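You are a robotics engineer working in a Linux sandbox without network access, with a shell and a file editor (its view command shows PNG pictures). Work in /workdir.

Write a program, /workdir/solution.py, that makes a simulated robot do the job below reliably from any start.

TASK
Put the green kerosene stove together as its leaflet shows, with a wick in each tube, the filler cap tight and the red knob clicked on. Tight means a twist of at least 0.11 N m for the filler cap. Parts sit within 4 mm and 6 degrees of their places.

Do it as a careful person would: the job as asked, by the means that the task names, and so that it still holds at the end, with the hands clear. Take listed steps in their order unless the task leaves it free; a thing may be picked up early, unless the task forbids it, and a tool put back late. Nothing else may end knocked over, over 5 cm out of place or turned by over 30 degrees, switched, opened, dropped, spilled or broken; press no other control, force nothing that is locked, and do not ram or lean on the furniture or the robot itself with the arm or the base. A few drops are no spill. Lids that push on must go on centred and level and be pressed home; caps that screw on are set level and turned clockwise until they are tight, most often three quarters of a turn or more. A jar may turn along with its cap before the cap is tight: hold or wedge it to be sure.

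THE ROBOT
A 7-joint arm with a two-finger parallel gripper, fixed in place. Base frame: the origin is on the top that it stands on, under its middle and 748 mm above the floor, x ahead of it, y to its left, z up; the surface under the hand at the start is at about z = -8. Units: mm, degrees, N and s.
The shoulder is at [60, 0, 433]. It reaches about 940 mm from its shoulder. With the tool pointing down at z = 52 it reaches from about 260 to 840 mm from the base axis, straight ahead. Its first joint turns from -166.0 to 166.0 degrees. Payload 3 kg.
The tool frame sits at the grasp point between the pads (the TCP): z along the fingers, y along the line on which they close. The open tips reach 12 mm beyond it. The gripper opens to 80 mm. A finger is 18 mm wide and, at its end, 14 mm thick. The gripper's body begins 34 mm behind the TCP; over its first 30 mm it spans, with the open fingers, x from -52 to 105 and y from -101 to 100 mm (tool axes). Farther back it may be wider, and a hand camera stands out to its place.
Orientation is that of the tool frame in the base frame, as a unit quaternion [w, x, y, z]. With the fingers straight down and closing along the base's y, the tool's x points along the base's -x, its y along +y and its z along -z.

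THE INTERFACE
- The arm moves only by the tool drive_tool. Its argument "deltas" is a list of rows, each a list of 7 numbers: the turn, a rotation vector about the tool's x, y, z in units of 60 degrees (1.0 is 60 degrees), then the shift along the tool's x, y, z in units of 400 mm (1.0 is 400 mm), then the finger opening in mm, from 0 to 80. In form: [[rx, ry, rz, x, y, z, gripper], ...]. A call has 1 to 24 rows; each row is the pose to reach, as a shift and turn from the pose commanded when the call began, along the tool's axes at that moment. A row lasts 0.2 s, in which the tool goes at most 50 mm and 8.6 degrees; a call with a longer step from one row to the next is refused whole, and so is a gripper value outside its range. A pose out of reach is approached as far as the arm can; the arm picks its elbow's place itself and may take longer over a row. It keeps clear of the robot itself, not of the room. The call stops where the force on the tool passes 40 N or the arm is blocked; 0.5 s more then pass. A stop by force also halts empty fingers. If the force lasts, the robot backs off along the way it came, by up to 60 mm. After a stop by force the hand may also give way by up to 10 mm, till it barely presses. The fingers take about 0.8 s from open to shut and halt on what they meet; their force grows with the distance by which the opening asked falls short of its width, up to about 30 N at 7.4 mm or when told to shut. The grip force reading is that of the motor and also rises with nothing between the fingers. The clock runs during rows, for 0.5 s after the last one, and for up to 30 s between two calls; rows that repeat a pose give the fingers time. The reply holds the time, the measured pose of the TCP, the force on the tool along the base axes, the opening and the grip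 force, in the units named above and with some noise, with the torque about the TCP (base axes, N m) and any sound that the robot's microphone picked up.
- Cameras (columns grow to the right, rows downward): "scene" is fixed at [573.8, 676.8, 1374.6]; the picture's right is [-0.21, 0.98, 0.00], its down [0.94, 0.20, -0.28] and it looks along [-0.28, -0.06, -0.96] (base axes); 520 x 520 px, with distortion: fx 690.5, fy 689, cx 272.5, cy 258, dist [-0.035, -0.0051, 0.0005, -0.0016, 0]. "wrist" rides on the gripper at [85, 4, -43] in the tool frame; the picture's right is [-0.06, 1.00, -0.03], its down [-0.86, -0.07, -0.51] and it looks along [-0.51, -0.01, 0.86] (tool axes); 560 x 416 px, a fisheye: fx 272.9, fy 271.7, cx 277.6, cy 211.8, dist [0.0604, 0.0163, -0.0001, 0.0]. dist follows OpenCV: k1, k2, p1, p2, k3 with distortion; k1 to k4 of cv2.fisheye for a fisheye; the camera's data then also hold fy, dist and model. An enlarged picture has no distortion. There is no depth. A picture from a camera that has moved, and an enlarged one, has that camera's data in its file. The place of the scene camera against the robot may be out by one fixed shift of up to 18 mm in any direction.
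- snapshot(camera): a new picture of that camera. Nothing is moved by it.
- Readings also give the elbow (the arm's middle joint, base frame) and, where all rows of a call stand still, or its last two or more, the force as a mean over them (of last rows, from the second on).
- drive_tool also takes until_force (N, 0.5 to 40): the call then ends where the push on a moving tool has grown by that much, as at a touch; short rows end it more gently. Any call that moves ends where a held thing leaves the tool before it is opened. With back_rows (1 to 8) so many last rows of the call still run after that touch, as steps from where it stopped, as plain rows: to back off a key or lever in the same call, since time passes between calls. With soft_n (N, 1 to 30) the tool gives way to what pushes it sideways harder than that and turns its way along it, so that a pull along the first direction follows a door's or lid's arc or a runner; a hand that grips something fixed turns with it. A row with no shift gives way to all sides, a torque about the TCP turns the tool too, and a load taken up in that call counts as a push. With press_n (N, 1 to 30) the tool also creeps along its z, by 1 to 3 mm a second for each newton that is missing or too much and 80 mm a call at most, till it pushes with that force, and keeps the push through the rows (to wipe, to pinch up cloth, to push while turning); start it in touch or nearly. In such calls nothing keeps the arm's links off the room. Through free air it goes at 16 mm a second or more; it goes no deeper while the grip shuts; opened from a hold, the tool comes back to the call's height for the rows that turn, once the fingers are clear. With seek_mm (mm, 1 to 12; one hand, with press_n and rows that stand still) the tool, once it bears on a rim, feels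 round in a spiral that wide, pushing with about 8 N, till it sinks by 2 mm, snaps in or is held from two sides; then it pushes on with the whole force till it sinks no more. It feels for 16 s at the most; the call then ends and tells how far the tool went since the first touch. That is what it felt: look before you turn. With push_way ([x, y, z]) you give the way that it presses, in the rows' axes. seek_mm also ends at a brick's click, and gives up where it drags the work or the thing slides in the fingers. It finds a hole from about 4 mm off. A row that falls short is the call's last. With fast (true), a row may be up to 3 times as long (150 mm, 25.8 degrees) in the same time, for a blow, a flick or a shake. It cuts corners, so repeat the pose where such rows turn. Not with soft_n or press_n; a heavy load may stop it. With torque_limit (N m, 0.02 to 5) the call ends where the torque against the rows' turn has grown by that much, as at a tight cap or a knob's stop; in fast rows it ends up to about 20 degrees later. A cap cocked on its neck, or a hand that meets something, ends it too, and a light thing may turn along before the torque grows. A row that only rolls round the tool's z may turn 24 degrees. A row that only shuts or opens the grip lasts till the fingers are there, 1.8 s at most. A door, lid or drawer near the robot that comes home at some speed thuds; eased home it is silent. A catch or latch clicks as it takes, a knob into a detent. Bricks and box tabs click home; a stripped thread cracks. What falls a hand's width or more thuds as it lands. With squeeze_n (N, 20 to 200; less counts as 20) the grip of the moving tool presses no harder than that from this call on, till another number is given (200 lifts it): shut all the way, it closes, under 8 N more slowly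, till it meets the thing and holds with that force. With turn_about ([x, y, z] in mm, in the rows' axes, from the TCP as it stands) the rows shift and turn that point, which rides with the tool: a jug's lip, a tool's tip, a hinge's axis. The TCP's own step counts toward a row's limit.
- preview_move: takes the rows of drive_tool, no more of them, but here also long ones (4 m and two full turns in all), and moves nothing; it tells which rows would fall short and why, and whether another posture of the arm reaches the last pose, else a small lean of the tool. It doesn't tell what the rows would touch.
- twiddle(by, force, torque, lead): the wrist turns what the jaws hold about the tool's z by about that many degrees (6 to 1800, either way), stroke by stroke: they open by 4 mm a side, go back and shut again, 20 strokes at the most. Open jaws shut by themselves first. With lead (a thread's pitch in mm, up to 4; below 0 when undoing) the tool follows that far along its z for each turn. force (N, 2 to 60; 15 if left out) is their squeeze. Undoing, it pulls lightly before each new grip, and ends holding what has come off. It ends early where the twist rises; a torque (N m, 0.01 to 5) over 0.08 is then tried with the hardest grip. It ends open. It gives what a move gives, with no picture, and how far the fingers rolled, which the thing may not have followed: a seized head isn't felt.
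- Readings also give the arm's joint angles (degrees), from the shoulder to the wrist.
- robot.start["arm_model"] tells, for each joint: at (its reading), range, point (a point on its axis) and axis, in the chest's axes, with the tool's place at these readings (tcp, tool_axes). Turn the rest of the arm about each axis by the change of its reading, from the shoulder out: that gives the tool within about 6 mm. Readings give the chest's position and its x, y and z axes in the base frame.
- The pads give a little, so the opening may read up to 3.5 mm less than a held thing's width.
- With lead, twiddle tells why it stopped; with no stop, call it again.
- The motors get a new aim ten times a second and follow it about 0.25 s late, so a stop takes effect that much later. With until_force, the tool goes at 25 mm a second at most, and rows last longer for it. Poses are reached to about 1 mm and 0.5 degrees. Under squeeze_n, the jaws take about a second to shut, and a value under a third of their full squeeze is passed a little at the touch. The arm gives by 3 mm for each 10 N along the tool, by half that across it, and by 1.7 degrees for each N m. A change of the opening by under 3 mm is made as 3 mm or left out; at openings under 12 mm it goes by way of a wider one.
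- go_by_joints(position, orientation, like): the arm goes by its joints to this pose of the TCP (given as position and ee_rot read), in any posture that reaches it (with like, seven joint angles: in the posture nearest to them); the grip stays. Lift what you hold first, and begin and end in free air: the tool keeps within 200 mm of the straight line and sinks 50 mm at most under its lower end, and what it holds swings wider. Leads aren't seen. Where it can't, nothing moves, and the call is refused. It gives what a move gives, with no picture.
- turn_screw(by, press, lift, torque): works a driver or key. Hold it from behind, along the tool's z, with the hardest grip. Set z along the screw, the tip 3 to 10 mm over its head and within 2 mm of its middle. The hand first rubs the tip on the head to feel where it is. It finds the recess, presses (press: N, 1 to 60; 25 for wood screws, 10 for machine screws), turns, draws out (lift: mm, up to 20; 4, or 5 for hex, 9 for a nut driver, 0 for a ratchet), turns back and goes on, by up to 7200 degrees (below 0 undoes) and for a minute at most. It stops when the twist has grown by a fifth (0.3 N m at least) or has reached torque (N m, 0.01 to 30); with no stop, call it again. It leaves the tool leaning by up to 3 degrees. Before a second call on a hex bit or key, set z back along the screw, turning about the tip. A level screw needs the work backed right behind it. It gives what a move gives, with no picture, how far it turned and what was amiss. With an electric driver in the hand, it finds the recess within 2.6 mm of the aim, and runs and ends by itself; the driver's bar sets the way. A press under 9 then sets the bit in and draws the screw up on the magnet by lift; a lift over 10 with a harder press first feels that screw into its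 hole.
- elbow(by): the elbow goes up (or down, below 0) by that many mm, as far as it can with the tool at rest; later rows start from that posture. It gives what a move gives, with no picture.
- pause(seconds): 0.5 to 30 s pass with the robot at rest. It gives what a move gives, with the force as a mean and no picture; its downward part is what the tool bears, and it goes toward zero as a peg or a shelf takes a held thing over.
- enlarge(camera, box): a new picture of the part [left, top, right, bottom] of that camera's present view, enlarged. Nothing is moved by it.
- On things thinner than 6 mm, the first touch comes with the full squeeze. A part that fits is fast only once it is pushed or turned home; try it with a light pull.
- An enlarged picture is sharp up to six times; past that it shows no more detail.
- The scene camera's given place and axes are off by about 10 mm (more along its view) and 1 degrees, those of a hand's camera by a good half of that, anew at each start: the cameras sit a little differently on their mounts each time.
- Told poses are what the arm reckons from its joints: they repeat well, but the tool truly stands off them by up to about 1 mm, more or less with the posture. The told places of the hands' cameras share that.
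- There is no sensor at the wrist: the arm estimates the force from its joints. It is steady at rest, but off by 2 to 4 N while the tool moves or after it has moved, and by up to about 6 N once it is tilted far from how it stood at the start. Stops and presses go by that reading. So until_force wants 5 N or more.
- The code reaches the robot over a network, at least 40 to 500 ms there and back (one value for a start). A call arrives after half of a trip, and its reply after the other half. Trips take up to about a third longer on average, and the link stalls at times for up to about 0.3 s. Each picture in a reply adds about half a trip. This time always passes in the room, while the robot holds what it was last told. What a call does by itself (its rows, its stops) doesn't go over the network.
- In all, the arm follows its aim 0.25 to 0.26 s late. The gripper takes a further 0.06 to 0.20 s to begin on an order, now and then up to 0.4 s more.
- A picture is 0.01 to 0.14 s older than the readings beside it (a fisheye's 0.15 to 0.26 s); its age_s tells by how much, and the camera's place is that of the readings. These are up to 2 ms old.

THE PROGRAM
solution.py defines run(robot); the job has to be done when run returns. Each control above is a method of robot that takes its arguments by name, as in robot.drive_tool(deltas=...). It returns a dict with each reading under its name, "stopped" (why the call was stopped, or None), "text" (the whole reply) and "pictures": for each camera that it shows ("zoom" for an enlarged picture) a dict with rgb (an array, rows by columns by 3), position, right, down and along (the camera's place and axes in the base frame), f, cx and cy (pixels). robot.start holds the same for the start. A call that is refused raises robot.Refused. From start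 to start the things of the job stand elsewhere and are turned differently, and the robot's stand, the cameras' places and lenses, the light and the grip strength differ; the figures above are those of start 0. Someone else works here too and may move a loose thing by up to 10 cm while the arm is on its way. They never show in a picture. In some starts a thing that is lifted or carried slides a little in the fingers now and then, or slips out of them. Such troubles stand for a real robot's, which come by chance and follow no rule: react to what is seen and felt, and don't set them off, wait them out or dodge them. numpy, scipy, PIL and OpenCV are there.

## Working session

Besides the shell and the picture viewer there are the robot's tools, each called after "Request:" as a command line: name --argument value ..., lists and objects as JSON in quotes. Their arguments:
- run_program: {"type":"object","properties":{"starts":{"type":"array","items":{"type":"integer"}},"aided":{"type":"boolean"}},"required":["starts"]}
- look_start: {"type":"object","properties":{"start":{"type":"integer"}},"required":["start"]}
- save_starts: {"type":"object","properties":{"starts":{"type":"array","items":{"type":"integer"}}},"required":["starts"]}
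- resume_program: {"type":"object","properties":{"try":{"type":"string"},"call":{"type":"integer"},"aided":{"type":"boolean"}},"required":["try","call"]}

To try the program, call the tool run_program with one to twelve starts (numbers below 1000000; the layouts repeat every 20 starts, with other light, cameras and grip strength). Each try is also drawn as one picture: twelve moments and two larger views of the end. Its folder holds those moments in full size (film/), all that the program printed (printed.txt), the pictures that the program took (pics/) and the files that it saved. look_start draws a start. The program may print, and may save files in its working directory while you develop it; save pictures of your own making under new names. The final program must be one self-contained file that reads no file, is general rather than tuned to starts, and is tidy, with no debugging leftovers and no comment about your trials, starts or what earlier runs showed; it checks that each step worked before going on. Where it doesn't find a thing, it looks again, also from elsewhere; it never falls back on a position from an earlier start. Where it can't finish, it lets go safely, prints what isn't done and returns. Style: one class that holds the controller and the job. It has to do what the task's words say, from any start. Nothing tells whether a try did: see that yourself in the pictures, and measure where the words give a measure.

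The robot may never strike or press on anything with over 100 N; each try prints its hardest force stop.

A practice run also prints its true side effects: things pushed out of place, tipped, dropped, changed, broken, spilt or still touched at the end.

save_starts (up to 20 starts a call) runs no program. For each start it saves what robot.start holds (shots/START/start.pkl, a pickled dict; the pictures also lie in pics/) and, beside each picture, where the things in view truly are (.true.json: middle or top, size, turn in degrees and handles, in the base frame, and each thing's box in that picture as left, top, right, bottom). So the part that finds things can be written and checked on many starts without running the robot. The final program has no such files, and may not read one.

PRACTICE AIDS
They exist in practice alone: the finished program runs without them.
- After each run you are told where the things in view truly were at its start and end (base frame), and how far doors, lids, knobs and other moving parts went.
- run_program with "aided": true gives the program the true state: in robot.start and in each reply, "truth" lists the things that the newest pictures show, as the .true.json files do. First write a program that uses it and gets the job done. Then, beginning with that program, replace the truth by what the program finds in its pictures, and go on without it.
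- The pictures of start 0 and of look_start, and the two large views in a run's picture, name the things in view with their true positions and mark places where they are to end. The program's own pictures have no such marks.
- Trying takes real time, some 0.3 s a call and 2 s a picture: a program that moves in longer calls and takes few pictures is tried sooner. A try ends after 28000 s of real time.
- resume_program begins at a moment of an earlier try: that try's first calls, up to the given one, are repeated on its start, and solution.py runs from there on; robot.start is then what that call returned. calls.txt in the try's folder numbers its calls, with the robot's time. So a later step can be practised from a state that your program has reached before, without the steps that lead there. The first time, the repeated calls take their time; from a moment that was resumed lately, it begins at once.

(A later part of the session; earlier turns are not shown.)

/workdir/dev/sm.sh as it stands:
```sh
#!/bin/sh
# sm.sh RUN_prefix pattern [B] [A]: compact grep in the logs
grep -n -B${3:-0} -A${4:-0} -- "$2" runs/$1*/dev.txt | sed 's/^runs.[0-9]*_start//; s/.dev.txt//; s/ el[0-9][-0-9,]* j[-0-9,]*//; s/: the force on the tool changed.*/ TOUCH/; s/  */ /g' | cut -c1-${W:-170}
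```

```bash
cd /workdir && cat dev/tail.py; cat dev/pv.py | head -60
```

```text
# ================================================================ development harness
import pickle, traceback, time, sys
np.set_printoptions(precision=1, suppress=True, linewidth=200)
_NM={'cap':'filler cap','knob':'wick knob','spreader':'flame spreader','stand':'pot stand','shield':'heat shield','outer':'outer flame sleeve','inner':'inner flame sleeve','wick':'stove wick','stored wick':'stove wick','tank':'stove tank'}
_L=SimpleNamespace(f=None,pics=[],job=None,n=0,t=0)
def _log(*a):
    print(*a,file=_L.f,flush=True)
def _who(n=3):
    f=sys._getframe(2); out=[]
    while f:
        if isinstance(f.f_locals.get('self'),StoveJob) and f.f_code.co_name not in('drive','assemble','fit','look','move') and f.f_code.co_name[0] not in '<_': out.append(f.f_code.co_name)
        f=f.f_back
    return '<'.join(out[:n])
class _Proxy:
    def __init__(s,r): s.r=r; s.start=r.start; s.Refused=r.Refused
    def __getattr__(s,name):
        def call(**k):
            _L.n+=1
            r=getattr(s.r,name)(**k)
            if name in('snapshot','enlarge'):
                p=list(r['pictures'].values())[0]; p['idx']=len(_L.pics); p['truth']=r.get('truth'); j=_L.job
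                q=dict(p); q['rgb']=cv2.imencode('.png',p['rgb'])[1]
                _L.pics.append(dict(pic=q,who=_who(),fits=[],call=_L.n,state=pickle.dumps({a:b for a,b in vars(j).items() if not callable(b) and a not in('robot','lens','reply','clutter','first_views','ground')}) if j else None,gap=j and j.reply['finger_gap']))
            elif 'position' in r:
                ex=[l[:330] for l in r['text'].split('\n') if not l.startswith(('time','position','ee_rot','contact_f','ft_t','finger_','joint','elbow','chest','mean f','stops so'))]
                ex=[e[:60] if e.startswith('stopped in row') and 'force on the tool' in e else e for e in ex]
                T=frame(); T[:3,:3]=Rotation.from_quat(np.roll(r['ee_rot'],-1)).as_matrix()
                _log('%d t%.0f'%(_L.n,r['time']),_who(),name if name!='drive_tool' else '',np.array(r['position']),'h%.0f'%heading_of(T),'F',np.array(r['contact_force']),'Mz',r['ft_torque'][2],'g',r['finger_gap'],r['finger_force'],'el%.0f,%.0f'%(r['elbow'][2],np.dot(np.array(r['elbow'][:2])-SHOULDER[:2],polar(1,azimuth(np.array(r['position']))+90))),'j%.0f,%.0f,%.0f,%.0f,%.0f,%.0f'%tuple(np.array(r['joint angles'])[[0,1,2,4,5,6]]),*ex,*(['STOP='+str(r['stopped'])[:25]] if name=='twiddle' else []))
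            elif 'every row is in' not in r['text']: _log(_L.n,name,r['text'][:200].replace(chr(10),' '))
            return r
        return call
_support=support
def support(view,model,pose,*a,**k):
    q=_support(view,model,pose,*a,**k); i=view.lens.get('idx')
    if sys._getframe(1).f_code.co_name in('<lambda>','<genexpr>') or i is None: return q
    _L.pics[i]['fits'].append((model,pose,q,list(view.screens)))
    top=max(d.high for d in SHAPES[model.shape]) if model.shape!='stand' else 143
    c=carry(pose,[0,0,top/2*model.scale]); T=[t for t in view.lens.get('truth') or [] if t['name']==_NM.get(model.shape)]
    e=''
    if T:
        t=min(T,key=lambda t:norm(c-t['centre'])); e='err %s tilt %s'%(c-t['centre'],t['tilt'])+(' yaw %.1f'%(wrap(3*(bearing(pose[:,0])-t['yaw']))/3) if model.shape in('tank','stand') else '')
    x=''
    if 'track_load' in _who():
        d=inv(view.tool)@pose@inv(_L.job.load.held); x='slide %s %s'%(d[:3,3],turn_of(d))
    _log('   #%d'%i,_who(2),model.shape,'%.2f'%q,pose[:3,3],'tilt %.1f'%tilt_of(pose),'yaw %.1f'%bearing(pose[:,0]) if model.shape in('tank','stand') else '',e,x)
    return q
_polish=polish
def polish(views,model,pose):
    pose,q=_polish(views,model,pose); top=max(d.high for d in SHAPES[model.shape]) if model.shape!='stand' else 143
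    c=carry(pose,[0,0,top/2*model.scale]); T=[t for v in views for t in v.lens.get('truth') or [] if t['name']==_NM.get(model.shape)]
    t=T and min(T,key=lambda t:norm(c-t['centre']))
    for v in views: _L.pics[v.lens['idx']]['fits'].append((model,pose,q,list(v.screens)))
    _L.pol.append((q,'#%d %s q%.2f %s tilt %.0f'%(views[0].lens['idx'],model.shape,q,c,tilt_of(pose))+(' err %s tilt %s'%(c-t['centre'],t['tilt']) if t else '')))
    return pose,q
_sf=spot_fallen
def spot_fallen(*a):
    _L.pol=[(0,'nothing')]; r=_sf(*a); _log('   FALLEN',a[2],max(_L.pol)[1]); return r
_print=print
def print(*a,**k):
    _print(*a,**k)
    if 'file' not in k: _log('!!',*a)
def _wrapm(name,fmt):
    f=getattr(StoveJob,name)
    def _g(self,*a,**k):
        r=f(self,*a,**k); _log('  >',name,fmt(self,r,*a)); return r
    setattr(StoveJob,name,_g)
_wrapm('plan_grip',lambda j,r,p,*a:'%s cost %.1f strain %.1f turn %.0f tilt %.0f slant %.0f'%(p.kind,r[0],r[4],wrist_turn(r[1]),180-tilt_of(r[1]),180-tilt_of(inv(r[1])@r[3])))
_wrapm('twist',lambda j,r:'%.2f'%r)
_wrapm('plan_strokes',lambda j,r,p:'%s cost %s'%(r,np.array([crowding(downward(p,r[0]-k),38*j.scale,j.nearby(frame(p)),j.table) for k in range(0,r[1]+1,10)])))
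_wrapm('plan_turn',lambda j,r,s:'cost %.1f'%crowding(s@spin(r)@inv(j.load.held),j.load.gap+10,j.nearby(s),j.table))
_wrapm('measure_tank',lambda j,r,*a:'%s s %.3f table %.1f'%(r,j.scale,j.table))
def run(robot):
    _L.f=open('dev.txt','w'); t0=time.time()
    try:
        _L.job=StoveJob(_Proxy(robot))
        _main(_L.job)
    except Exception:
        print(traceback.format_exc()[-700:])
    finally:
        pickle.dump(dict(pics=_L.pics,clutter=_L.job.clutter,lens=_L.job.lens),open('log.pkl','wb'))
        _log('real',time.time()-t0,'cpu',time.process_time())
def _main(j): j.assemble()
_bir=StoveJob.best_in_reach
def _b(self,options):
    r=_bir(self,options)
    if sys._getframe(1).f_code.co_name=='set_down': _log('  > set_down %s cost %.1f (best %.1f) turn %.0f tilt %.0f part tilt %.0f'%(self.load.kind,r[0],cheapest(options)[0],wrist_turn(r[1]),180-tilt_of(r[1]),tilt_of(r[1]@self.load.held)),r[2])
    return r
StoveJob.best_in_reach=_b
# pv.py RUN cols idx... : logged pictures with the fitted outlines (env S, O, RAW=1, ALL=1, C=crop half size about the fit)
from off import *
def rundir(run): return run if os.path.exists(run) else 'runs/'+run if os.path.exists('runs/'+run) else sorted(glob.glob(f'runs/{run}*'))[-1]
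def getview(l):
    p=dict(l['pic']); p['rgb']=cv2.imdecode(p['rgb'],1); st=SimpleNamespace(**pickle.loads(l['state'])) if l['state'] else None
    v=make_view(p,st.fix if st else np.eye(4))
    if st: v.tool=v.told@inv(st.mount); blank_hand(v,v.tool,l['gap'])
    return v,st
if __name__=='__main__':
    ims=[]; L=None
    for a in [sys.argv[1]+':']+sys.argv[3:]:
        if a.endswith(':'): L=load(rundir(a[:-1]))['pics']; continue
        i=int(a); l=L[i]; v,st=getview(l); k=float(os.environ.get('K',1))
        im=cv2.resize(v.lens['rgb'][...,::-1],None,fx=k,fy=k,interpolation=cv2.INTER_CUBIC)
        best={}
        for n,f in enumerate(l['fits']):
            key=n if os.environ.get('ALL') else f[0].shape
            if key not in best or f[2]>best[key][2]: best[key]=f
        for (m,p,q,sc),col in zip(best.values(),[(255,255,0),(255,0,255),(0,255,255)]*20):
            v.screens=sc; pts=outline(m,p,v)[0]
            if not os.environ.get('RAW') and len(pts):
                for u in project(v,carry(p,pts)): cv2.circle(im,tuple(np.round(((u+.5)*k-.5)*16).astype(int).tolist()),12,col,-1,cv2.LINE_AA,4)
        if os.environ.get('C') and best:
            m,p=list(best.values())[0][:2]; h=int(int(os.environ['C'])*k); u=project(v,hull_of(m,p)).mean(0)*k
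            im=cv2.getRectSubPix(im,(2*h,2*h),(float(round(u[0]))+.5,float(round(u[1]))+.5))
        cv2.putText(im,'%d %s %s'%(i,l['who'][:14],' '.join('%.2f'%f[2] for f in best.values())),(4,16),0,0.55,(0,255,255),2); ims.append(im)
    mont(ims,int(sys.argv[2]),os.environ.get('O','v/a.png'),float(os.environ.get('S',1)))
```

```bash
cd /workdir && cat src/2_vision.py
```

```text
# ---------------------------------------------------------------- pictures

def camera_pose(picture):
    pose = frame(picture["position"])
    axes = np.array([picture["right"], picture["down"], picture["along"]]).T
    pose[:3, :3] = Rotation.from_matrix(axes).as_matrix()
    return pose


def make_view(picture, fix):
    """A picture with its camera's pose, put right by the mount's error."""
    told = camera_pose(picture)
    image = cv2.GaussianBlur(picture["rgb"].astype(np.float32), (0, 0), 0.8)
    return SimpleNamespace(lens=picture, image=image, told=told, pose=told @ fix, screens=[],
                           clear=np.ones(image.shape[:2], np.float32))


def project(view, points):
    lens = view.lens
    local = (np.asarray(points, float) - view.pose[:3, 3]) @ view.pose[:3, :3]
    if lens.get("model") == "fisheye":
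        off = np.maximum(norm(local[..., :2], axis=-1, keepdims=True), 1e-9)
        angle = np.arctan2(off, local[..., 2:])
        flat = local[..., :2] / off * angle * np.polyval(np.r_[lens["dist"][::-1], 1], angle ** 2)
    else:
        flat = local[..., :2] / np.maximum(local[..., 2:], 1e-3)
    return flat * [lens["f"], lens.get("fy", lens["f"])] + [lens["cx"], lens["cy"]]


def blank_hand(view, tool, opening):
    """Marks the parts of the view that the hand covers or the fisheye leaves dark."""
    body = [((0, y, -42), (24, 10, 10)) for y in range(-90, 91, 20)]
    for middle, half in finger_boxes(opening) + body:
        pixels = np.clip(project(view, carry(tool, box_points(middle, half, 12))), -9999, 9999)
        cv2.fillConvexPoly(view.clear, cv2.convexHull(np.int32(pixels.round())), 0)
    if view.lens.get("model") == "fisheye":
        middle = int(view.lens["cx"]), int(view.lens["cy"])
        view.clear *= cv2.circle(np.zeros_like(view.clear), middle, int(1.05 * view.lens["f"]), 1, -1)


def sample(image, pixels):
    """The image's values at an array of pixels; zero outside the image."""
    grid = np.clip(pixels, -9, 9999).reshape(1, -1, 2).astype(np.float32)
    values = [cv2.remap(image, grid[:, k:k + 30000], None, cv2.INTER_LINEAR) for k in range(0, grid.shape[1], 30000)]
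    return np.hstack(values).reshape(pixels.shape[:-1] + image.shape[2:])


def slopes(image):
    """The colour gradient's structure tensor (xx, xy, yy) at each pixel."""
    gx, gy = cv2.Sobel(image, -1, 1, 0) / 8, cv2.Sobel(image, -1, 0, 1) / 8
    return np.dstack([(gx * gx).sum(2), (gx * gy).sum(2), (gy * gy).sum(2)])


def edginess(tensor, nx, ny):
    """From 0 to 1: how clearly the colour changes along this normal and not across it."""
    xx, xy, yy = tensor[..., 0], tensor[..., 1], tensor[..., 2]
    along = np.maximum(xx * (nx * nx) + xy * (2 * nx * ny) + yy * (ny * ny), 0)
    excess = np.maximum(np.sqrt(along) - 1.5 * np.sqrt(np.maximum(xx + yy - along, 0)), 0)
    return excess / (excess + 2)


def colour_at(view, pose, height, radius):
    """The logarithm of the median colour of a disc about the pose's axis."""
    disc = [np.r_[polar(radius * np.sqrt(k / 40), 137.5 * k), height] for k in range(40)]
    return np.log(np.median(sample(view.image, project(view, carry(pose, disc))), axis=0) + 1)


def brassiness(view, pose, height):
    red, _, blue = colour_at(view, pose, height, 3.5)
    return red - blue


# ---------------------------------------------------------------- outlines

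def model_of(shape, scale, fitted=()):
    """A shape at its size, with the upper edges of the parts fitted to it, given as (kind, seat)."""
    covers = [drum(d.radius, d.low + seat[2], d.high + seat[2], set(d.edges) & set("tT"), d.at + seat[:2], d.bore)
              for kind, seat in fitted for d in SHAPES[kind]]
    bare = [d for d in SHAPES[shape] if not any(norm(c.at - d.at) < 1 and not c.bore and c.radius > d.radius
                                                and c.low < d.high < c.high for c in covers)]
    return SimpleNamespace(shape=shape, drums=bare + covers, lines=BARS if shape == "stand" else [], scale=scale)


def circle(at, radius, height, count):
    return np.c_[at + polar(radius, np.arange(count) * 360 / count).T, np.full(count, height)]


def hull_of(model, pose):
    """Points on the model's rims and bars."""
    points = [circle(d.at, radius, height, int(radius) + 6) for d in model.drums
              for radius in {d.radius, d.bore or d.radius} for height in (d.low, d.high)]
    return carry(pose, model.scale * np.vstack(points + [np.linspace(*line, 8) for line in model.lines]))


def ball_of(model, pose):
    """The middle and the radius of a ball around the model."""
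    hull = hull_of(model, np.eye(4))
    middle = np.r_[0, 0, hull[:, 2].max() / 2]
    return carry(pose, middle), norm(hull - middle, axis=1).max()


def hidden(view, points, model, pose):
    """Which points lie behind the model; a point inside one of its cylinders isn't hidden by that one."""
    points = carry(inv(pose), points) / model.scale
    ray = carry(inv(pose), view.pose[:3, 3]) / model.scale - points
    flat = np.maximum((ray[:, :2] ** 2).sum(1), 1e-9)
    rise = np.where(np.abs(ray[:, 2]) < 1e-6, 1e-6, ray[:, 2])
    out = np.zeros(len(points), bool)
    for d in model.drums:
        off = points[:, :2] - d.at
        middle = -(off * ray[:, :2]).sum(1) / flat
        outer, inner = [np.sqrt(np.maximum(middle ** 2 - ((off ** 2).sum(1) - radius ** 2) / flat, 0))
                        for radius in (d.radius - 0.05, d.bore * 1.002)]
        levels = np.sort([(d.low - points[:, 2]) / rise, (d.high - points[:, 2]) / rise], axis=0)
        for near, far in [(-outer, -inner), (inner, outer)] if d.bore else [(-outer, outer)]:
            enter, leave = np.maximum(middle + near, levels[0]), np.minimum(middle + far, levels[1])
            out |= (leave > enter + 1e-6) & (enter > -1e-6)
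    return out


def outline(model, pose, view, screened=True):
    """The model's edges that the view can see, as points and tangents in the model's frame."""
    eye = carry(inv(pose), view.pose[:3, 3]) / model.scale
    points, tangents, lines = [], [], list(model.lines)
    for d in model.drums:
        count = int(np.clip(2.5 * d.radius, 24, 96))
        for edge, (radius, height) in zip("tfTF", product((d.radius, d.bore), (d.high, d.low))):
            if edge in d.edges:
                points.append(circle(d.at, radius, height, count))
                tangents.append(carry(spin(90), circle(0, 1, 0, count)))
        away = norm(eye[:2] - d.at)
        if "s" in d.edges and away > 1.3 * d.radius:
            for side in (-1, 1):
                at = d.at + polar(d.radius, bearing(eye[:2] - d.at) + side * np.degrees(np.arccos(d.radius / away)))
                lines.append((np.r_[at, d.low], np.r_[at, d.high]))
    for start, end in lines:
        count = int(np.clip(norm(np.cross(end - start, unit(eye - start))) / 1.5, 2, 24))
        points.append(start + np.outer((np.arange(count) + 0.5) / count, end - start))
        tangents.append(np.tile(unit(end - start), (count, 1)))
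    points, tangents = model.scale * np.vstack(points), np.vstack(tangents)
    placed = carry(pose, points)
    seen = (sample(view.clear, project(view, placed)) > 0.99) | (not screened)
    for screen in view.screens * screened + [(model, pose)]:
        seen &= ~hidden(view, placed, *screen)
    return points[seen], tangents[seen]


def normals(view, points, tangents):
    pixels = project(view, points)
    along = unit(project(view, points + 0.05 * tangents) - pixels)
    return pixels, np.stack([along[..., 1], -along[..., 0]], axis=-1)


def match(view, model, pose, trials, blur=0.0):
    """How well the outline, as seen at this pose, lies on edges at each of the trial poses."""
    points, tangents = outline(model, pose, view)
    if len(points) < 12:
        return np.zeros(len(trials))
    tensor = slopes(cv2.GaussianBlur(view.image, (0, 0), blur) * np.sqrt(1 + blur) if blur else view.image)
    scores = []
    for batch in np.array_split(np.array(trials), len(trials) // 1000 + 1):
        turns = batch[:, :3, :3].transpose(0, 2, 1)
        pixels, normal = normals(view, points @ turns + batch[:, None, :3, 3], tangents @ turns)
        scores.append(edginess(sample(tensor, pixels), normal[..., 0], normal[..., 1]).mean(1))
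    return np.concatenate(scores)


def find_edges(view, model, pose, reach):
    """Pairs each point of the outline with the nearest clear edge within reach (pixels)."""
    points, tangents = outline(model, pose, view)
    if not len(points):
        return SimpleNamespace(points=points, pixels=np.zeros((0, 2)), normal=np.zeros((0, 2)), weight=np.zeros(0))
    pixels, normal = normals(view, carry(pose, points), tangents @ pose[:3, :3].T)
    steps = np.arange(-reach - 1, reach + 1.1, 0.5)
    across = pixels[:, None] + normal[:, None] * steps[:, None]
    along = (normal[:, ::-1] * [-1, 1])[:, None]
    profile = sum(sample(view.image, across + k * along) for k in (-1.5, 0, 1.5)) / 3
    slope = norm(profile[:, 2:] - profile[:, :-2], axis=2)
    before, here, after, steps = slope[:, :-2], slope[:, 1:-1], slope[:, 2:], steps[2:-2]
    merit = ((here >= before) & (here > after)) * here / (here + 6) * np.exp(-(steps / reach) ** 2)
    best = np.arange(len(points)), merit.argmax(1)
    bend = np.minimum(before[best] - 2 * here[best] + after[best], -1e-6)
    shift = steps[best[1]] + np.clip(0.25 * (before[best] - after[best]) / bend, -0.5, 0.5)
    weight = (merit[best] > 0) * np.clip((here[best] - 1) / 4, 0, 1)
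    return SimpleNamespace(points=points, pixels=pixels + normal * shift[:, None], normal=normal, weight=weight)


def misses(view, pose, edges):
    return ((project(view, carry(pose, edges.points)) - edges.pixels) * edges.normal).sum(1)


def soft_misses(view, pose, edges):
    miss = misses(view, pose, edges)
    return edges.weight * np.sign(miss) * np.sqrt(np.log1p((miss / 0.7) ** 2))


def support(view, model, pose, within=1.2):
    """The share of the visible outline that lies on an edge."""
    edges = find_edges(view, model, pose, 2.5 * within)
    if len(edges.points) < 12:
        return 0.0
    return float(np.mean((np.abs(misses(view, pose, edges)) < within) * np.minimum(3 * edges.weight, 1)))


def refine(views, model, pose, give, pivot=None, reaches=(4, 2.5, 2)):
    """Fits the pose to the edges; give is how far it may shift along and turn about the pivot's axes."""
    pivot = pose if pivot is None else pivot
    change = np.zeros(6)

    def moved(x):
        return pivot @ frame((x * give)[:3], (x * give)[3:]) @ inv(pivot) @ pose

    for reach in reaches:
        found = [(view, find_edges(view, model, moved(change), reach)) for view in views]
        change = least_squares(lambda x: np.concatenate([soft_misses(v, moved(x), e) for v, e in found] + [x]),
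                               change, max_nfev=15).x
    return moved(change)


def refit(view, model, pose, trials, give, pivot=None):
    """Like refine, with the support; the best of the trial poses is taken instead where it fits clearly better."""
    scores = match(view, model, pose, trials, 1.5) - [apart(trial, pose) / 1000 for trial in trials]
    near, far = [refine([view], model, start, give, pivot, (6, 4, 2.5, 2)) for start in (pose, trials[scores.argmax()])]
    near, far = (near, support(view, model, near)), (far, support(view, model, far))
    return far if far[1] > near[1] + 0.08 else near


# ---------------------------------------------------------------- searching

def ground_grid(low, high, step):
    return np.dstack(np.meshgrid(np.arange(low[0], high[0], step), np.arange(low[1], high[1], step)))


def shifted(image, by):
    return cv2.warpAffine(image, np.array([[1, 0, -by[0]], [0, 1, -by[1]]], float), image.shape[1::-1])


def rim_map(views, grid, rims):
    """For each place of the grid, how well the views show level circles (radius, height) about it."""
    step = grid[0, 1, 0] - grid[0, 0, 0]
    total, count = np.zeros((2,) + grid.shape[:2], np.float32)
    for view in views:
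        for radius, height in rims:
            level = np.dstack([grid, np.full(grid.shape[:2], height)])
            rows, cols = np.nonzero(sample(view.clear, project(view, level[::8, ::8])))
            if not len(rows):
                continue
            part = np.s_[max(8 * rows.min() - 8, 0):8 * rows.max() + 9, max(8 * cols.min() - 8, 0):8 * cols.max() + 9]
            pixels = project(view, level[part])
            coarse = step * view.lens["f"] / abs(view.pose[2, 3] - height)
            image = cv2.GaussianBlur(view.image, (0, 0), 0.5 * coarse) if coarse > 1.5 else view.image
            seen = cv2.erode(np.float32(sample(view.clear, pixels) > 0.99), np.ones((3, 3)))
            tensor = slopes(sample(image, pixels)) * seen[..., None]
            for angle in np.arange(16) * 180 / 16:
                nx, ny = polar(1, angle).tolist()
                edge = edginess(tensor, nx, ny)
                for side in (-1, 1):
                    total[part] += shifted(edge, polar(side * radius / step, angle))
                    count[part] += shifted(seen, polar(side * radius / step, angle))
    return total / np.maximum(count, 32 * len(rims) * min(len(views), 1.5))


def peaks(score, grid, spacing, most):
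    """The best places of a map, as (score, place), no two of them close together."""
    score, found = score.copy(), []
    for _ in range(most):
        best = np.unravel_index(score.argmax(), score.shape)
        found.append((float(score[best]), grid[best]))
        score[norm(grid - grid[best], axis=2) < spacing] = 0
    return found


def best_pattern(score, grid, patterns):
    """Which pattern of offsets gathers the most from the map, and where: (score, index, place)."""
    step, found = grid[0, 1, 0] - grid[0, 0, 0], []
    for index, offsets in enumerate(patterns):
        total = sum(shifted(score, offset / step) for offset in offsets) / len(offsets)
        found.append((float(total.max()), index, grid[np.unravel_index(total.argmax(), total.shape)]))
    return max(found, key=lambda f: f[0])


def has_colour(view, model, pose):
    """Whether what is at this pose has the colour that tells the part from others, or a wick's foot from its top."""
    if model.shape == "wick":
        return brassiness(view, pose, 8 * model.scale) > brassiness(view, pose, 45 * model.scale) + 0.1
    if model.shape not in ("cap", "knob", "spreader"):
        return True
    radius, height = model.scale * np.array(RIMS[model.shape][0])
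    red, green, blue = colour_at(view, pose, height, 0.85 * radius)
    if model.shape == "cap":
        return 2 * green - red - blue > 0.05
    if model.shape == "knob":
        return red - green > 0.3 and 2 * green - red - blue < -0.05
    return red - blue < 0.4


def stand_up(view, model, foot):
    """The best upright pose of a model with its foot near this place, and how well the view bears it out."""
    pose = frame(foot)
    turns = {"tank": 360, "stand": 120}.get(model.shape, 0)
    if turns:
        pose = refine([view], model, pose, (2, 2, 0, 0, 0, 0), reaches=(5, 3))
        sectors = [[pose @ spin(start + a) for a in range(15)] for start in range(0, turns, 15)]
        pose = pose @ spin(np.argmax([match(view, model, trials[7], trials, 1) for trials in sectors]))
    pose = refine([view], model, pose, (2, 2, 0, 0, 0, 2 * bool(turns)))
    return pose, support(view, model, pose)


def rims_of(model, level):
    return [(radius * model.scale, level + height * model.scale) for radius, height in RIMS[model.shape]]


def spot(view, model, near, span, most=3):
    """The upright things of this shape that a view shows around a place, as (pose, support), best first."""
    rims = rims_of(model, near[2])
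    grid = ground_grid(near[:2] - span - rims[0][0], near[:2] + span + rims[0][0], 0.8)
    found = [stand_up(view, model, np.r_[place, near[2]])
             for _, place in peaks(rim_map([view], grid, rims), grid, 10, most)]
    return sorted([f for f in found if has_colour(view, model, f[0])], key=lambda f: -f[1])


def relief(views, grid, table):
    """Points over the table where the views agree on some texture."""
    step, level = grid[0, 1, 0] - grid[0, 0, 0], np.dstack([grid, np.full(grid.shape[:2], table)])
    layers = []
    for view in views:
        pixels = project(view, level)
        flat = np.log(sample(view.image, pixels) + 15)
        seen = cv2.erode(np.float32(sample(view.clear, pixels) > 0.99), np.ones((13, 13)))
        layers.append(np.dstack([(flat - cv2.GaussianBlur(flat, (0, 0), 3)) * seen[..., None], seen]))
    heights, scores = np.arange(0, 280, 5.0), []
    for height in heights:
        total = squares = 0
        for view, layer in zip(views, layers):
            shrink = 1 - height / (view.pose[2, 3] - table)
            warp = np.c_[shrink * np.eye(2), (1 - shrink) * (view.pose[:2, 3] - grid[0, 0]) / step]
            layer = cv2.warpAffine(layer, warp, grid.shape[1::-1])
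            total, squares = total + layer, squares + layer ** 2
        power, count = squares[..., :3].sum(2), np.maximum(total[..., 3], 3)
        shared = ((total[..., :3] ** 2).sum(2) - power) / (count - 1)
        scores.append((cv2.blur(shared, (5, 5)) / (cv2.blur(power, (5, 5)) + 0.003 * count))[::2, ::2].copy())
    least, top = np.maximum(0.5, 0.93 * np.max(scores, axis=0)), 0
    for height, score in zip(heights, scores):
        top = np.where(score > least, height, top)
    return np.dstack([grid[::2, ::2], table + top])[top > 12]


def with_boards(points, table):
    """Adds the whole rectangle of each tall, leaning board, of which the points hold only the print."""
    rest = points[points[:, 2] > table + 40]
    while len(tall := rest[rest[:, 2] > table + 195]) > 30:
        middle = tall[KDTree(tall).query_ball_point(tall, 80, return_length=True).argmax()]
        away = norm(rest[:, :2] - middle[:2], axis=1)
        near, planes = rest[away < 380], []
        for heading, lean in product(range(360), range(14, 36, 2)):
            board = frame(middle, (0, 0, heading)) @ frame(turn=(0, lean, 0))
            counts, depths = np.histogram((near - middle) @ board[:3, 0], 20, (-40, 40))
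            counts = np.convolve(counts, (1, 2, 1), "same")
            planes.append((-counts.max(), board @ frame((depths[counts.argmax()] + 2, 0, 0))))
        board = cheapest(planes)[1]
        local = carry(inv(board), near)
        local = local[np.abs(local[:, 0]) < 8]
        along = max((local[np.abs(local[:, 1] - shift) < 215, 1] for shift in range(-200, 201, 10)), key=len)
        rest = rest[away > (300 if len(along) > 300 else 80)]
        if len(along) > 300:
            centre = 0, (along.min() + along.max()) / 2, np.percentile(local[:, 2], 99.7) - 125
            sheet = carry(board, box_points(centre, (0, np.ptp(along) / 2 + 20, 140), 8))
            points = np.vstack([points, sheet[sheet[:, 2] > table]])
    return points


# ---------------------------------------------------------------- parts that have fallen

def novelty(earlier, views, grid, height):
    """For each place of the grid, how much the views show there that earlier ones from the same places did not."""
    level, total, count = np.dstack([grid, np.full(grid.shape[:2], height)]), 0, 0.5
    for pair in zip(earlier, views):
        old, new = [np.sqrt(slopes(np.log(sample(v.image, project(v, level)) + 25))[..., ::2].sum(2)) for v in pair]
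        gain = np.maximum(new - 1.3 * cv2.dilate(old, np.ones((3, 3))) - 0.02, 0)
        weight = cv2.erode(sample(pair[1].clear, project(pair[1], level)), np.ones((9, 9)))
        weight = weight * np.exp(-(norm(grid - pair[1].pose[:2, 3], axis=2) / 450) ** 2)
        total, count = total + weight * gain / (gain + 0.02), count + weight
    return total / count


def edge_maps(view, shrink):
    """Coarse maps of the view's edges, one for each of 12 directions; clutter counts for less."""
    tensor, spread = slopes(view.image), np.ones((2 * int(shrink) + 1,) * 2)
    maps = [cv2.blur(edginess(tensor, *polar(1, angle).tolist()), (3, 3)) for angle in range(0, 180, 15)]
    maps = np.array([cv2.resize(cv2.dilate(edges, spread), None, fx=1 / shrink, fy=1 / shrink,
                                interpolation=cv2.INTER_AREA) for edges in maps])
    return maps - 0.6 * maps.mean(0)


def rough_poses(views, model, near, table):
    """For each way that the model's axis may point, the pose near this place that fits best; best first."""
    middle, radius = ball_of(model, frame(near))
    places = box_points(middle + (0, 0, 15), (30 + radius / 2, 30 + radius / 2, 25 + radius / 2), radius / 13)
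    layers, found = [], []
    for view in views:
        shrink = view.lens["f"] * radius / norm(middle - view.pose[:3, 3]) / 16
        layers.append((view, shrink, edge_maps(view, shrink), (project(view, places) + 0.5) / shrink - 0.5))
    for k in range(240):
        axis = np.r_[polar(np.degrees(np.arccos(1 - k / 119.5)), 137.5 * k), 0]
        pose, total = frame(middle, axis) @ frame(near - middle), 0
        for view, shrink, maps, cells in layers:
            points, tangents = outline(model, pose, view, screened=False)
            pixels, normal = normals(view, carry(pose, points[::2]), tangents[::2] @ pose[:3, :3].T)
            score = sum(shifted(maps[round(bearing(way) / 15) % 12], offset)
                        for way, offset in zip(normal, (pixels - project(view, middle)) / shrink))
            total += sample(score, cells) / len(pixels)
        total[places[:, 2] - middle[2] + hull_of(model, pose)[:, 2].min() < table - radius / 5] = 0
        found.append((-total.max(), frame(places[total.argmax()] - middle) @ pose))
    return [pose for _, pose in sorted(found, key=lambda f: f[0])]


def polish(views, model, pose):
    """Fits a rough pose in all its freedoms; gives it with its support."""
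    radius, noise = ball_of(model, pose)[1], np.random.default_rng(0).uniform(-1, 1, (400, 6))
    for size in (1, 0.6, 0.35):
        if model.shape == "stand":
            pose = max((pose @ spin(angle) for angle in range(0, 120, 4)),
                       key=lambda p: sum(support(view, model, p, 4) for view in views))
        pivot = frame(ball_of(model, pose)[0])
        trials = [pose] + [pivot @ frame(x[:3] * radius / 14, x[3:] * 9) @ inv(pivot) @ pose for x in size * noise]
        pose = trials[sum(match(view, model, pose, trials, 3 * size) for view in views).argmax()]
    pose = refine(views, model, pose, (2, 2, 2, 3, 3, 3), pivot, (6, 4, 2.5, 2))
    return pose, np.mean(sorted(support(view, model, pose, 1.8) for view in views)[1:])


def rested(model, pose, table):
    """The pose, put level and on the table if it is very nearly so."""
    middle = ball_of(model, pose)[0]
    if hull_of(model, pose)[:, 2].min() > table + 4:
        return pose
    if abs(pose[2, 2]) > 0.998:
        pose = frame(middle, np.degrees(np.cross(pose[:3, 2], (0, 0, pose[2, 2])))) @ frame(-middle) @ pose
    return raised(pose, table - hull_of(model, pose)[:, 2].min())


def spot_fallen(views, model, near, table, known):
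    """Where else than at the known poses the views show a part, whichever way up, as (pose, support), best first."""
    def plausible(pose):
        return (all(norm(ball_of(model, pose)[0] - ball_of(model, other)[0]) > 15 for other in known)
                and sum(has_colour(view, model, pose) for view in views) >= len(views) / 2)

    starts = []
    for pose in rough_poses(views, model, near, table):
        if all(tilt_of(inv(other) @ pose) > 25 for other in starts) and plausible(pose):
            starts.append(pose)
    found = [polish(views, model, pose) for pose in starts[:5]]
    return sorted([f for f in found if plausible(f[0])], key=lambda f: -f[1])


# ---------------------------------------------------------------- the camera's mount

def spot_bare_tank(view, near):
    """The tank's pose and size as one view suggests them, and how well that fits."""
    grid = ground_grid(near - 100, near + 100, 0.7)
    tubes = cv2.GaussianBlur(rim_map([view], grid, [(7.6, 108), (5.9, 107)]), (0, 0), 0.8)
    trials = [(size, angle) for size in np.arange(0.84, 1.16, 0.02) for angle in np.arange(0, 60, 1.5)]
    _, index, place = best_pattern(tubes, grid, [size * turned(TUBES, angle) for size, angle in trials])
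    size, angle = trials[index]
    model = model_of("tank", size)
    poses = [refine([view], model, frame(np.r_[place, 108 - 115.6 * size], (0, 0, angle + 60 * k)),
                    (3, 3, 5, 1, 1, 2)) for k in range(6)]
    pose = max(poses, key=lambda p: support(view, model, p))
    return pose, size, support(view, model, pose)


def solve_mount(views, sightings):
    """The camera mount's error and the tank's pose and size that agree with all views."""
    edges = [find_edges(v, model_of("tank", size), pose, 2) for v, (pose, size, _) in zip(views, sightings)]
    for found, (_, size, _) in zip(edges, sightings):
        found.points = found.points / size

    def unpack(x):
        return frame(x[:3], x[3:6]), frame(x[6:9], (0, 0, x[9])), x[10] / 100

    def residuals(x):
        fix, pose, scale = unpack(x)
        out = [x[:6] / [6, 6, 6, 1, 1, 1], x[11:] / 0.08]
        for view, found, stray in zip(views, edges, x[11:].reshape(-1, 3)):
            view.pose = frame(stray) @ view.told @ fix
            out.append(found.weight * misses(view, pose @ np.diag([scale, scale, scale, 1]), found))
        return np.concatenate(out)

    pose, size, _ = sightings[0]
    start = np.r_[np.zeros(6), pose[:3, 3], bearing(pose[:, 0]), 100 * size, np.zeros(3 * len(views))]
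    result = least_squares(residuals, least_squares(residuals, start).x, loss="soft_l1", f_scale=0.5)
    return unpack(result.x) + (float(np.abs(result.x[11:]).max()),)
```

```bash
cd /workdir && W=220 dev/sm.sh 036_start316 '!!' 14 3 | cut -c1-200; grep -n "stopped" runs/036_start316/dev.txt | grep -v "force on the tool changed\|twist" | cut -c1-330 | head -20
```

```text
216- #41 track_tank<line_up tank 0.22 [319.2 320.3 -8.3] tilt 0.0 yaw 98.8 err [-113.8 100.3 -0.1] tilt 0 yaw -1.2 
217- #41 track_tank<line_up tank 0.23 [319.2 320.3 -8.3] tilt 0.0 yaw 158.8 err [-113.8 100.3 -0.1] tilt 0 yaw 58.8 
218- #41 track_tank<line_up tank 0.24 [319.2 320.3 -8.3] tilt 0.0 yaw -141.2 err [-113.8 100.3 -0.1] tilt 0 yaw -1.2 
219- #41 track_tank<line_up tank 0.26 [330.5 307.4 -8.3] tilt 0.0 yaw -86.6 err [-102.5 87.4 -0.1] tilt 0 yaw 53.4 
220- #41 track_tank<line_up tank 0.18 [330.5 307.4 -8.3] tilt 0.0 yaw -26.6 err [-102.5 87.4 -0.1] tilt 0 yaw -6.6 
221- #41 track_tank<line_up tank 0.20 [330.5 307.4 -8.3] tilt 0.0 yaw 33.4 err [-102.5 87.4 -0.1] tilt 0 yaw 53.4 
222- #41 track_tank<line_up tank 0.19 [330.5 307.4 -8.3] tilt 0.0 yaw 93.4 err [-102.5 87.4 -0.1] tilt 0 yaw -6.6 
223- #41 track_tank<line_up tank 0.24 [330.5 307.4 -8.3] tilt 0.0 yaw 153.4 err [-102.5 87.4 -0.1] tilt 0 yaw 53.4 
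224- #41 track_tank<line_up tank 0.20 [330.5 307.4 -8.3] tilt 0.0 yaw -146.6 err [-102.5 87.4 -0.1] tilt 0 yaw -6.6 
225-178 t509 follow<settle<place [378.3 283.8 91.7] h120 F [-1.1 2.4 -0.1] Mz -0.05 g 26.4 27.0 stopped in row 3: the force on the tool passed its limit at 
226-179 t511 follow<feel<place [378.3 284.6 89.3] h120 F [-1.3 -2.1 2.4] Mz -0.03 g 26.6 27.2 stopped in row 4: the force on the tool passed its limit at 
227-180 t512 follow<feel<place [378.3 284.9 89. ] h120 F [-2.4 1.7 -0.2] Mz -0.09 g 26.6 27.0 stopped in row 2 TOUCH
228-181 t513 place [378. 285.2 88.5] h121 F [-0.7 2.4 3.7] Mz 0.1 g 26.6 27.0 stopped in row 3: the force on the tool passed its limit at 
229-182 t517 place [377.5 283.9 83.1] h120 F [-0.7 1.4 1.6] Mz -0.07 g 26.8 27.2 the tool went since the first touch: [-0.7, -1.2, -5.5] stopped in row 4: it sank and bears again, or is held from two 
230:!! red knob: it did not go down into its seat
231-183 t518 follow<rise<withdraw [377.5 284.1 113.2] h120 F [-0.8 0.4 0.2] Mz -0.15 g 26.8 27.1
232-184 t522 follow<fly<withdraw [377.1 283.4 299.9] h120 F [ 0.1 -0.1 0.3] Mz -0.08 g 26.8 27.1
233- > plan_turn cost 6.0
--
528-370 t1040 release<place [432.5 209.6 182.3] h70 F [-0.8 -1.1 1.7] Mz 0.05 g 22.2 0.1
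529-371 t1042 follow<rise<place [432.2 209.3 206.5] h70 F [-1.1 0. 0. ] Mz -0.15 g 22.2 0.1
530-372 t1044 follow<fly<inspect [441.1 214.5 305. ] h70 F [ 0.6 1. -0.1] Mz -0.16 g 22.2 0.1
531- #85 track_tank<locate tank 0.89 [435. 215.1 -8.3] tilt 0.0 yaw 99.8 err [-0. 0.1 -0.1] tilt 0 yaw -0.2 
532- #85 locate spreader 0.90 [434.1 213.9 155.5] tilt 0.3 err [ 0.1 -0.1 0.7] tilt 0 
533- #85 locate spreader 0.90 [434.1 214. 155.4] tilt 0.3 err [ 0.1 -0.1 0.7] tilt 0 
534- > plan_grip outer cost 1.2 strain 1.2 turn 5 tilt 0 slant 0
535- > plan_grip outer cost 1.2 strain 1.2 turn 5 tilt 0 slant 0
536-374 t1051 follow<fly<take [640.7 497.4 186.5] h90 F [-1. 0.5 -0.4] Mz 0.09 g 17.2 0.0
537- #86 confirm<take outer 0.97 [594.8 496.7 -8.3] tilt 0.0 err [-0.2 -0.3 -0.1] tilt 0 
538- #86 confirm<take outer 0.97 [594.8 496.7 -8.3] tilt 0.0 err [-0.2 -0.3 -0.1] tilt 0 
539-376 t1055 follow<feel<lower [641.8 495.8 137. ] h88 F [-1.3 1. -0.3] Mz 0.1 g 17.2 0.1
540- #87 confirm<take outer 0.19 [595.1 497.1 -8.3] tilt 0.0 err [-16.9 -84.9 -0.1] tilt 0 
541- #87 confirm<take outer 0.22 [597.7 491.5 -8.3] tilt 0.0 err [-14.3 -90.5 -0.1] tilt 0 
542:!! outer sleeve: it isn't where it was
543-378 t1058 follow<rise<withdraw [641.8 496.3 167.8] h88 F [ 0.2 0.1 -1.4] Mz -0.11 g 17.2 0.2
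544-379 t1060 follow<fly<withdraw [641.7 496.4 300.4] h88 F [-1.7 1.3 0.1] Mz 0.08 g 17.2 0.1
545-380 t1065 follow<fly<inspect [441.9 213.5 252.5] h68 F [0.3 1.9 1.3] Mz -0.05 g 17.2 0.0
--
657- #123 track_tank<line_up tank 0.83 [435.5 214.4 -8.3] tilt 0.0 yaw 98.6 err [ 0.5 -0.6 -0.1] tilt 0 yaw -1.4 
658-481 t1313 follow<place [517.1 182.4 312.7] h68 F [-1.1 1.6 -2.5] Mz 0.01 g 21.0 26.9
659-482 t1318 follow<feel<lower [517.8 182.8 208.4] h68 F [ 0.1 0.5 -4.4] Mz 0.04 g 21.0 27.1
660- #124 track_load<line_up stand 0.59 [434.7 212.4 75. ] tilt 1.0 yaw 99.1 err [ 0.1 -1.4 0.2] tilt 0 yaw 0.1 slide [-0.5 -0. 1.2] [ 0. 1.2 -0.3]
661- #124 track_load<line_up stand 0.65 [436.2 214.9 74. ] tilt 0.4 yaw 98.6 err [ 0.7 0.1 -0.9] tilt 0 yaw -0.4 slide [-0.3 0.2 1.7] [0.4 0.1 0.1]
662- #124 track_tank<line_up tank 0.68 [434.4 214.2 -8.3] tilt 0.0 yaw 98.8 err [-0.6 -0.8 -0.1] tilt 0 yaw -1.2 
663-484 t1321 follow<settle<place [516.7 182.5 208.9] h68 F [ 0.1 1.3 -4.9] Mz -0.09 g 21.0 26.7
664-485 t1324 follow<feel<place [517.1 182.1 186.5] h68 F [ 1.2 1.4 -1.2] Mz 0.08 g 21.0 27.1
665-486 t1325 release<place [516. 182. 185.3] h68 F [ 0.4 0.6 -0.1] Mz 0.13 g 29.0 0.0
666-487 t1326 follow<rise<place [516.2 182.2 210.3] h68 F [-2.4 2.5 -1.5] Mz -0.18 g 29.0 0.0
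667-488 t1329 follow<fly<inspect [428.6 182.9 329.7] h68 F [-1.3 0.8 0.1] Mz -0.05 g 29.0 0.0
668- #125 track_tank<locate tank 0.75 [434.6 214.4 -8.3] tilt 0.0 yaw 98.7 err [-0.4 -0.6 -0.1] tilt 0 yaw -1.3 
669- #125 locate stand 0.83 [434.7 214.6 53. ] tilt 0.2 yaw 98.7 err [-0.4 -0.1 0.2] tilt 0 yaw -0.3 
670- #125 locate stand 0.83 [434.7 214.6 53. ] tilt 0.2 yaw 98.7 err [-0.4 -0.1 0.2] tilt 0 yaw -0.3 
671:!! The stove is put together.
672-490 t1332 follow<rise<withdraw [428.8 183.2 359.8] h68 F [-0.4 1.8 0.8] Mz -0.09 g 29.0 0.0
673-491 t1333 follow<fly<withdraw [428.8 183.2 359.7] h68 F [-0.5 2.1 0.9] Mz -0.08 g 29.0 0.0
674-real 1915.87677526474 cpu 289.042870002
225:178 t509 follow<settle<place  [378.3 283.8  91.7] h120 F [-1.1  2.4 -0.1] Mz -0.05 g 26.4 27.0 el648,-139 j-3,36,33,-9,3,-86 stopped in row 3: the force on the tool passed its limit at 
226:179 t511 follow<feel<place  [378.3 284.6  89.3] h120 F [-1.3 -2.1  2.4] Mz -0.03 g 26.6 27.2 el647,-136 j-2,36,32,-10,2,-86 stopped in row 4: the force on the tool passed its limit at 
228:181 t513 place  [378.  285.2  88.5] h121 F [-0.7  2.4  3.7] Mz 0.1 g 26.6 27.0 el647,-136 j-2,36,32,-10,2,-86 stopped in row 3: the force on the tool passed its limit at 
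229:182 t517 place  [377.5 283.9  83.1] h120 F [-0.7  1.4  1.6] Mz -0.07 g 26.8 27.2 el648,-120 j4,36,28,-10,0,-84 the tool went since the first touch: [-0.7, -1.2, -5.5] stopped in row 4: it sank and bears again, or is held from two sides; the commanded pose is now the measured one
250:197 t547 place  [376.4 285.7  78.9] h-59 F [-1.2  1.2  1.2] Mz 0.0 g 26.8 27.2 el574,245 j111,54,-49,66,29,66 the tool went since the first touch: [1.9, -3.7, -12.2] stopped in row 4: it sank and bears again, or is held from two sides; the commanded pose is now the measured one
```

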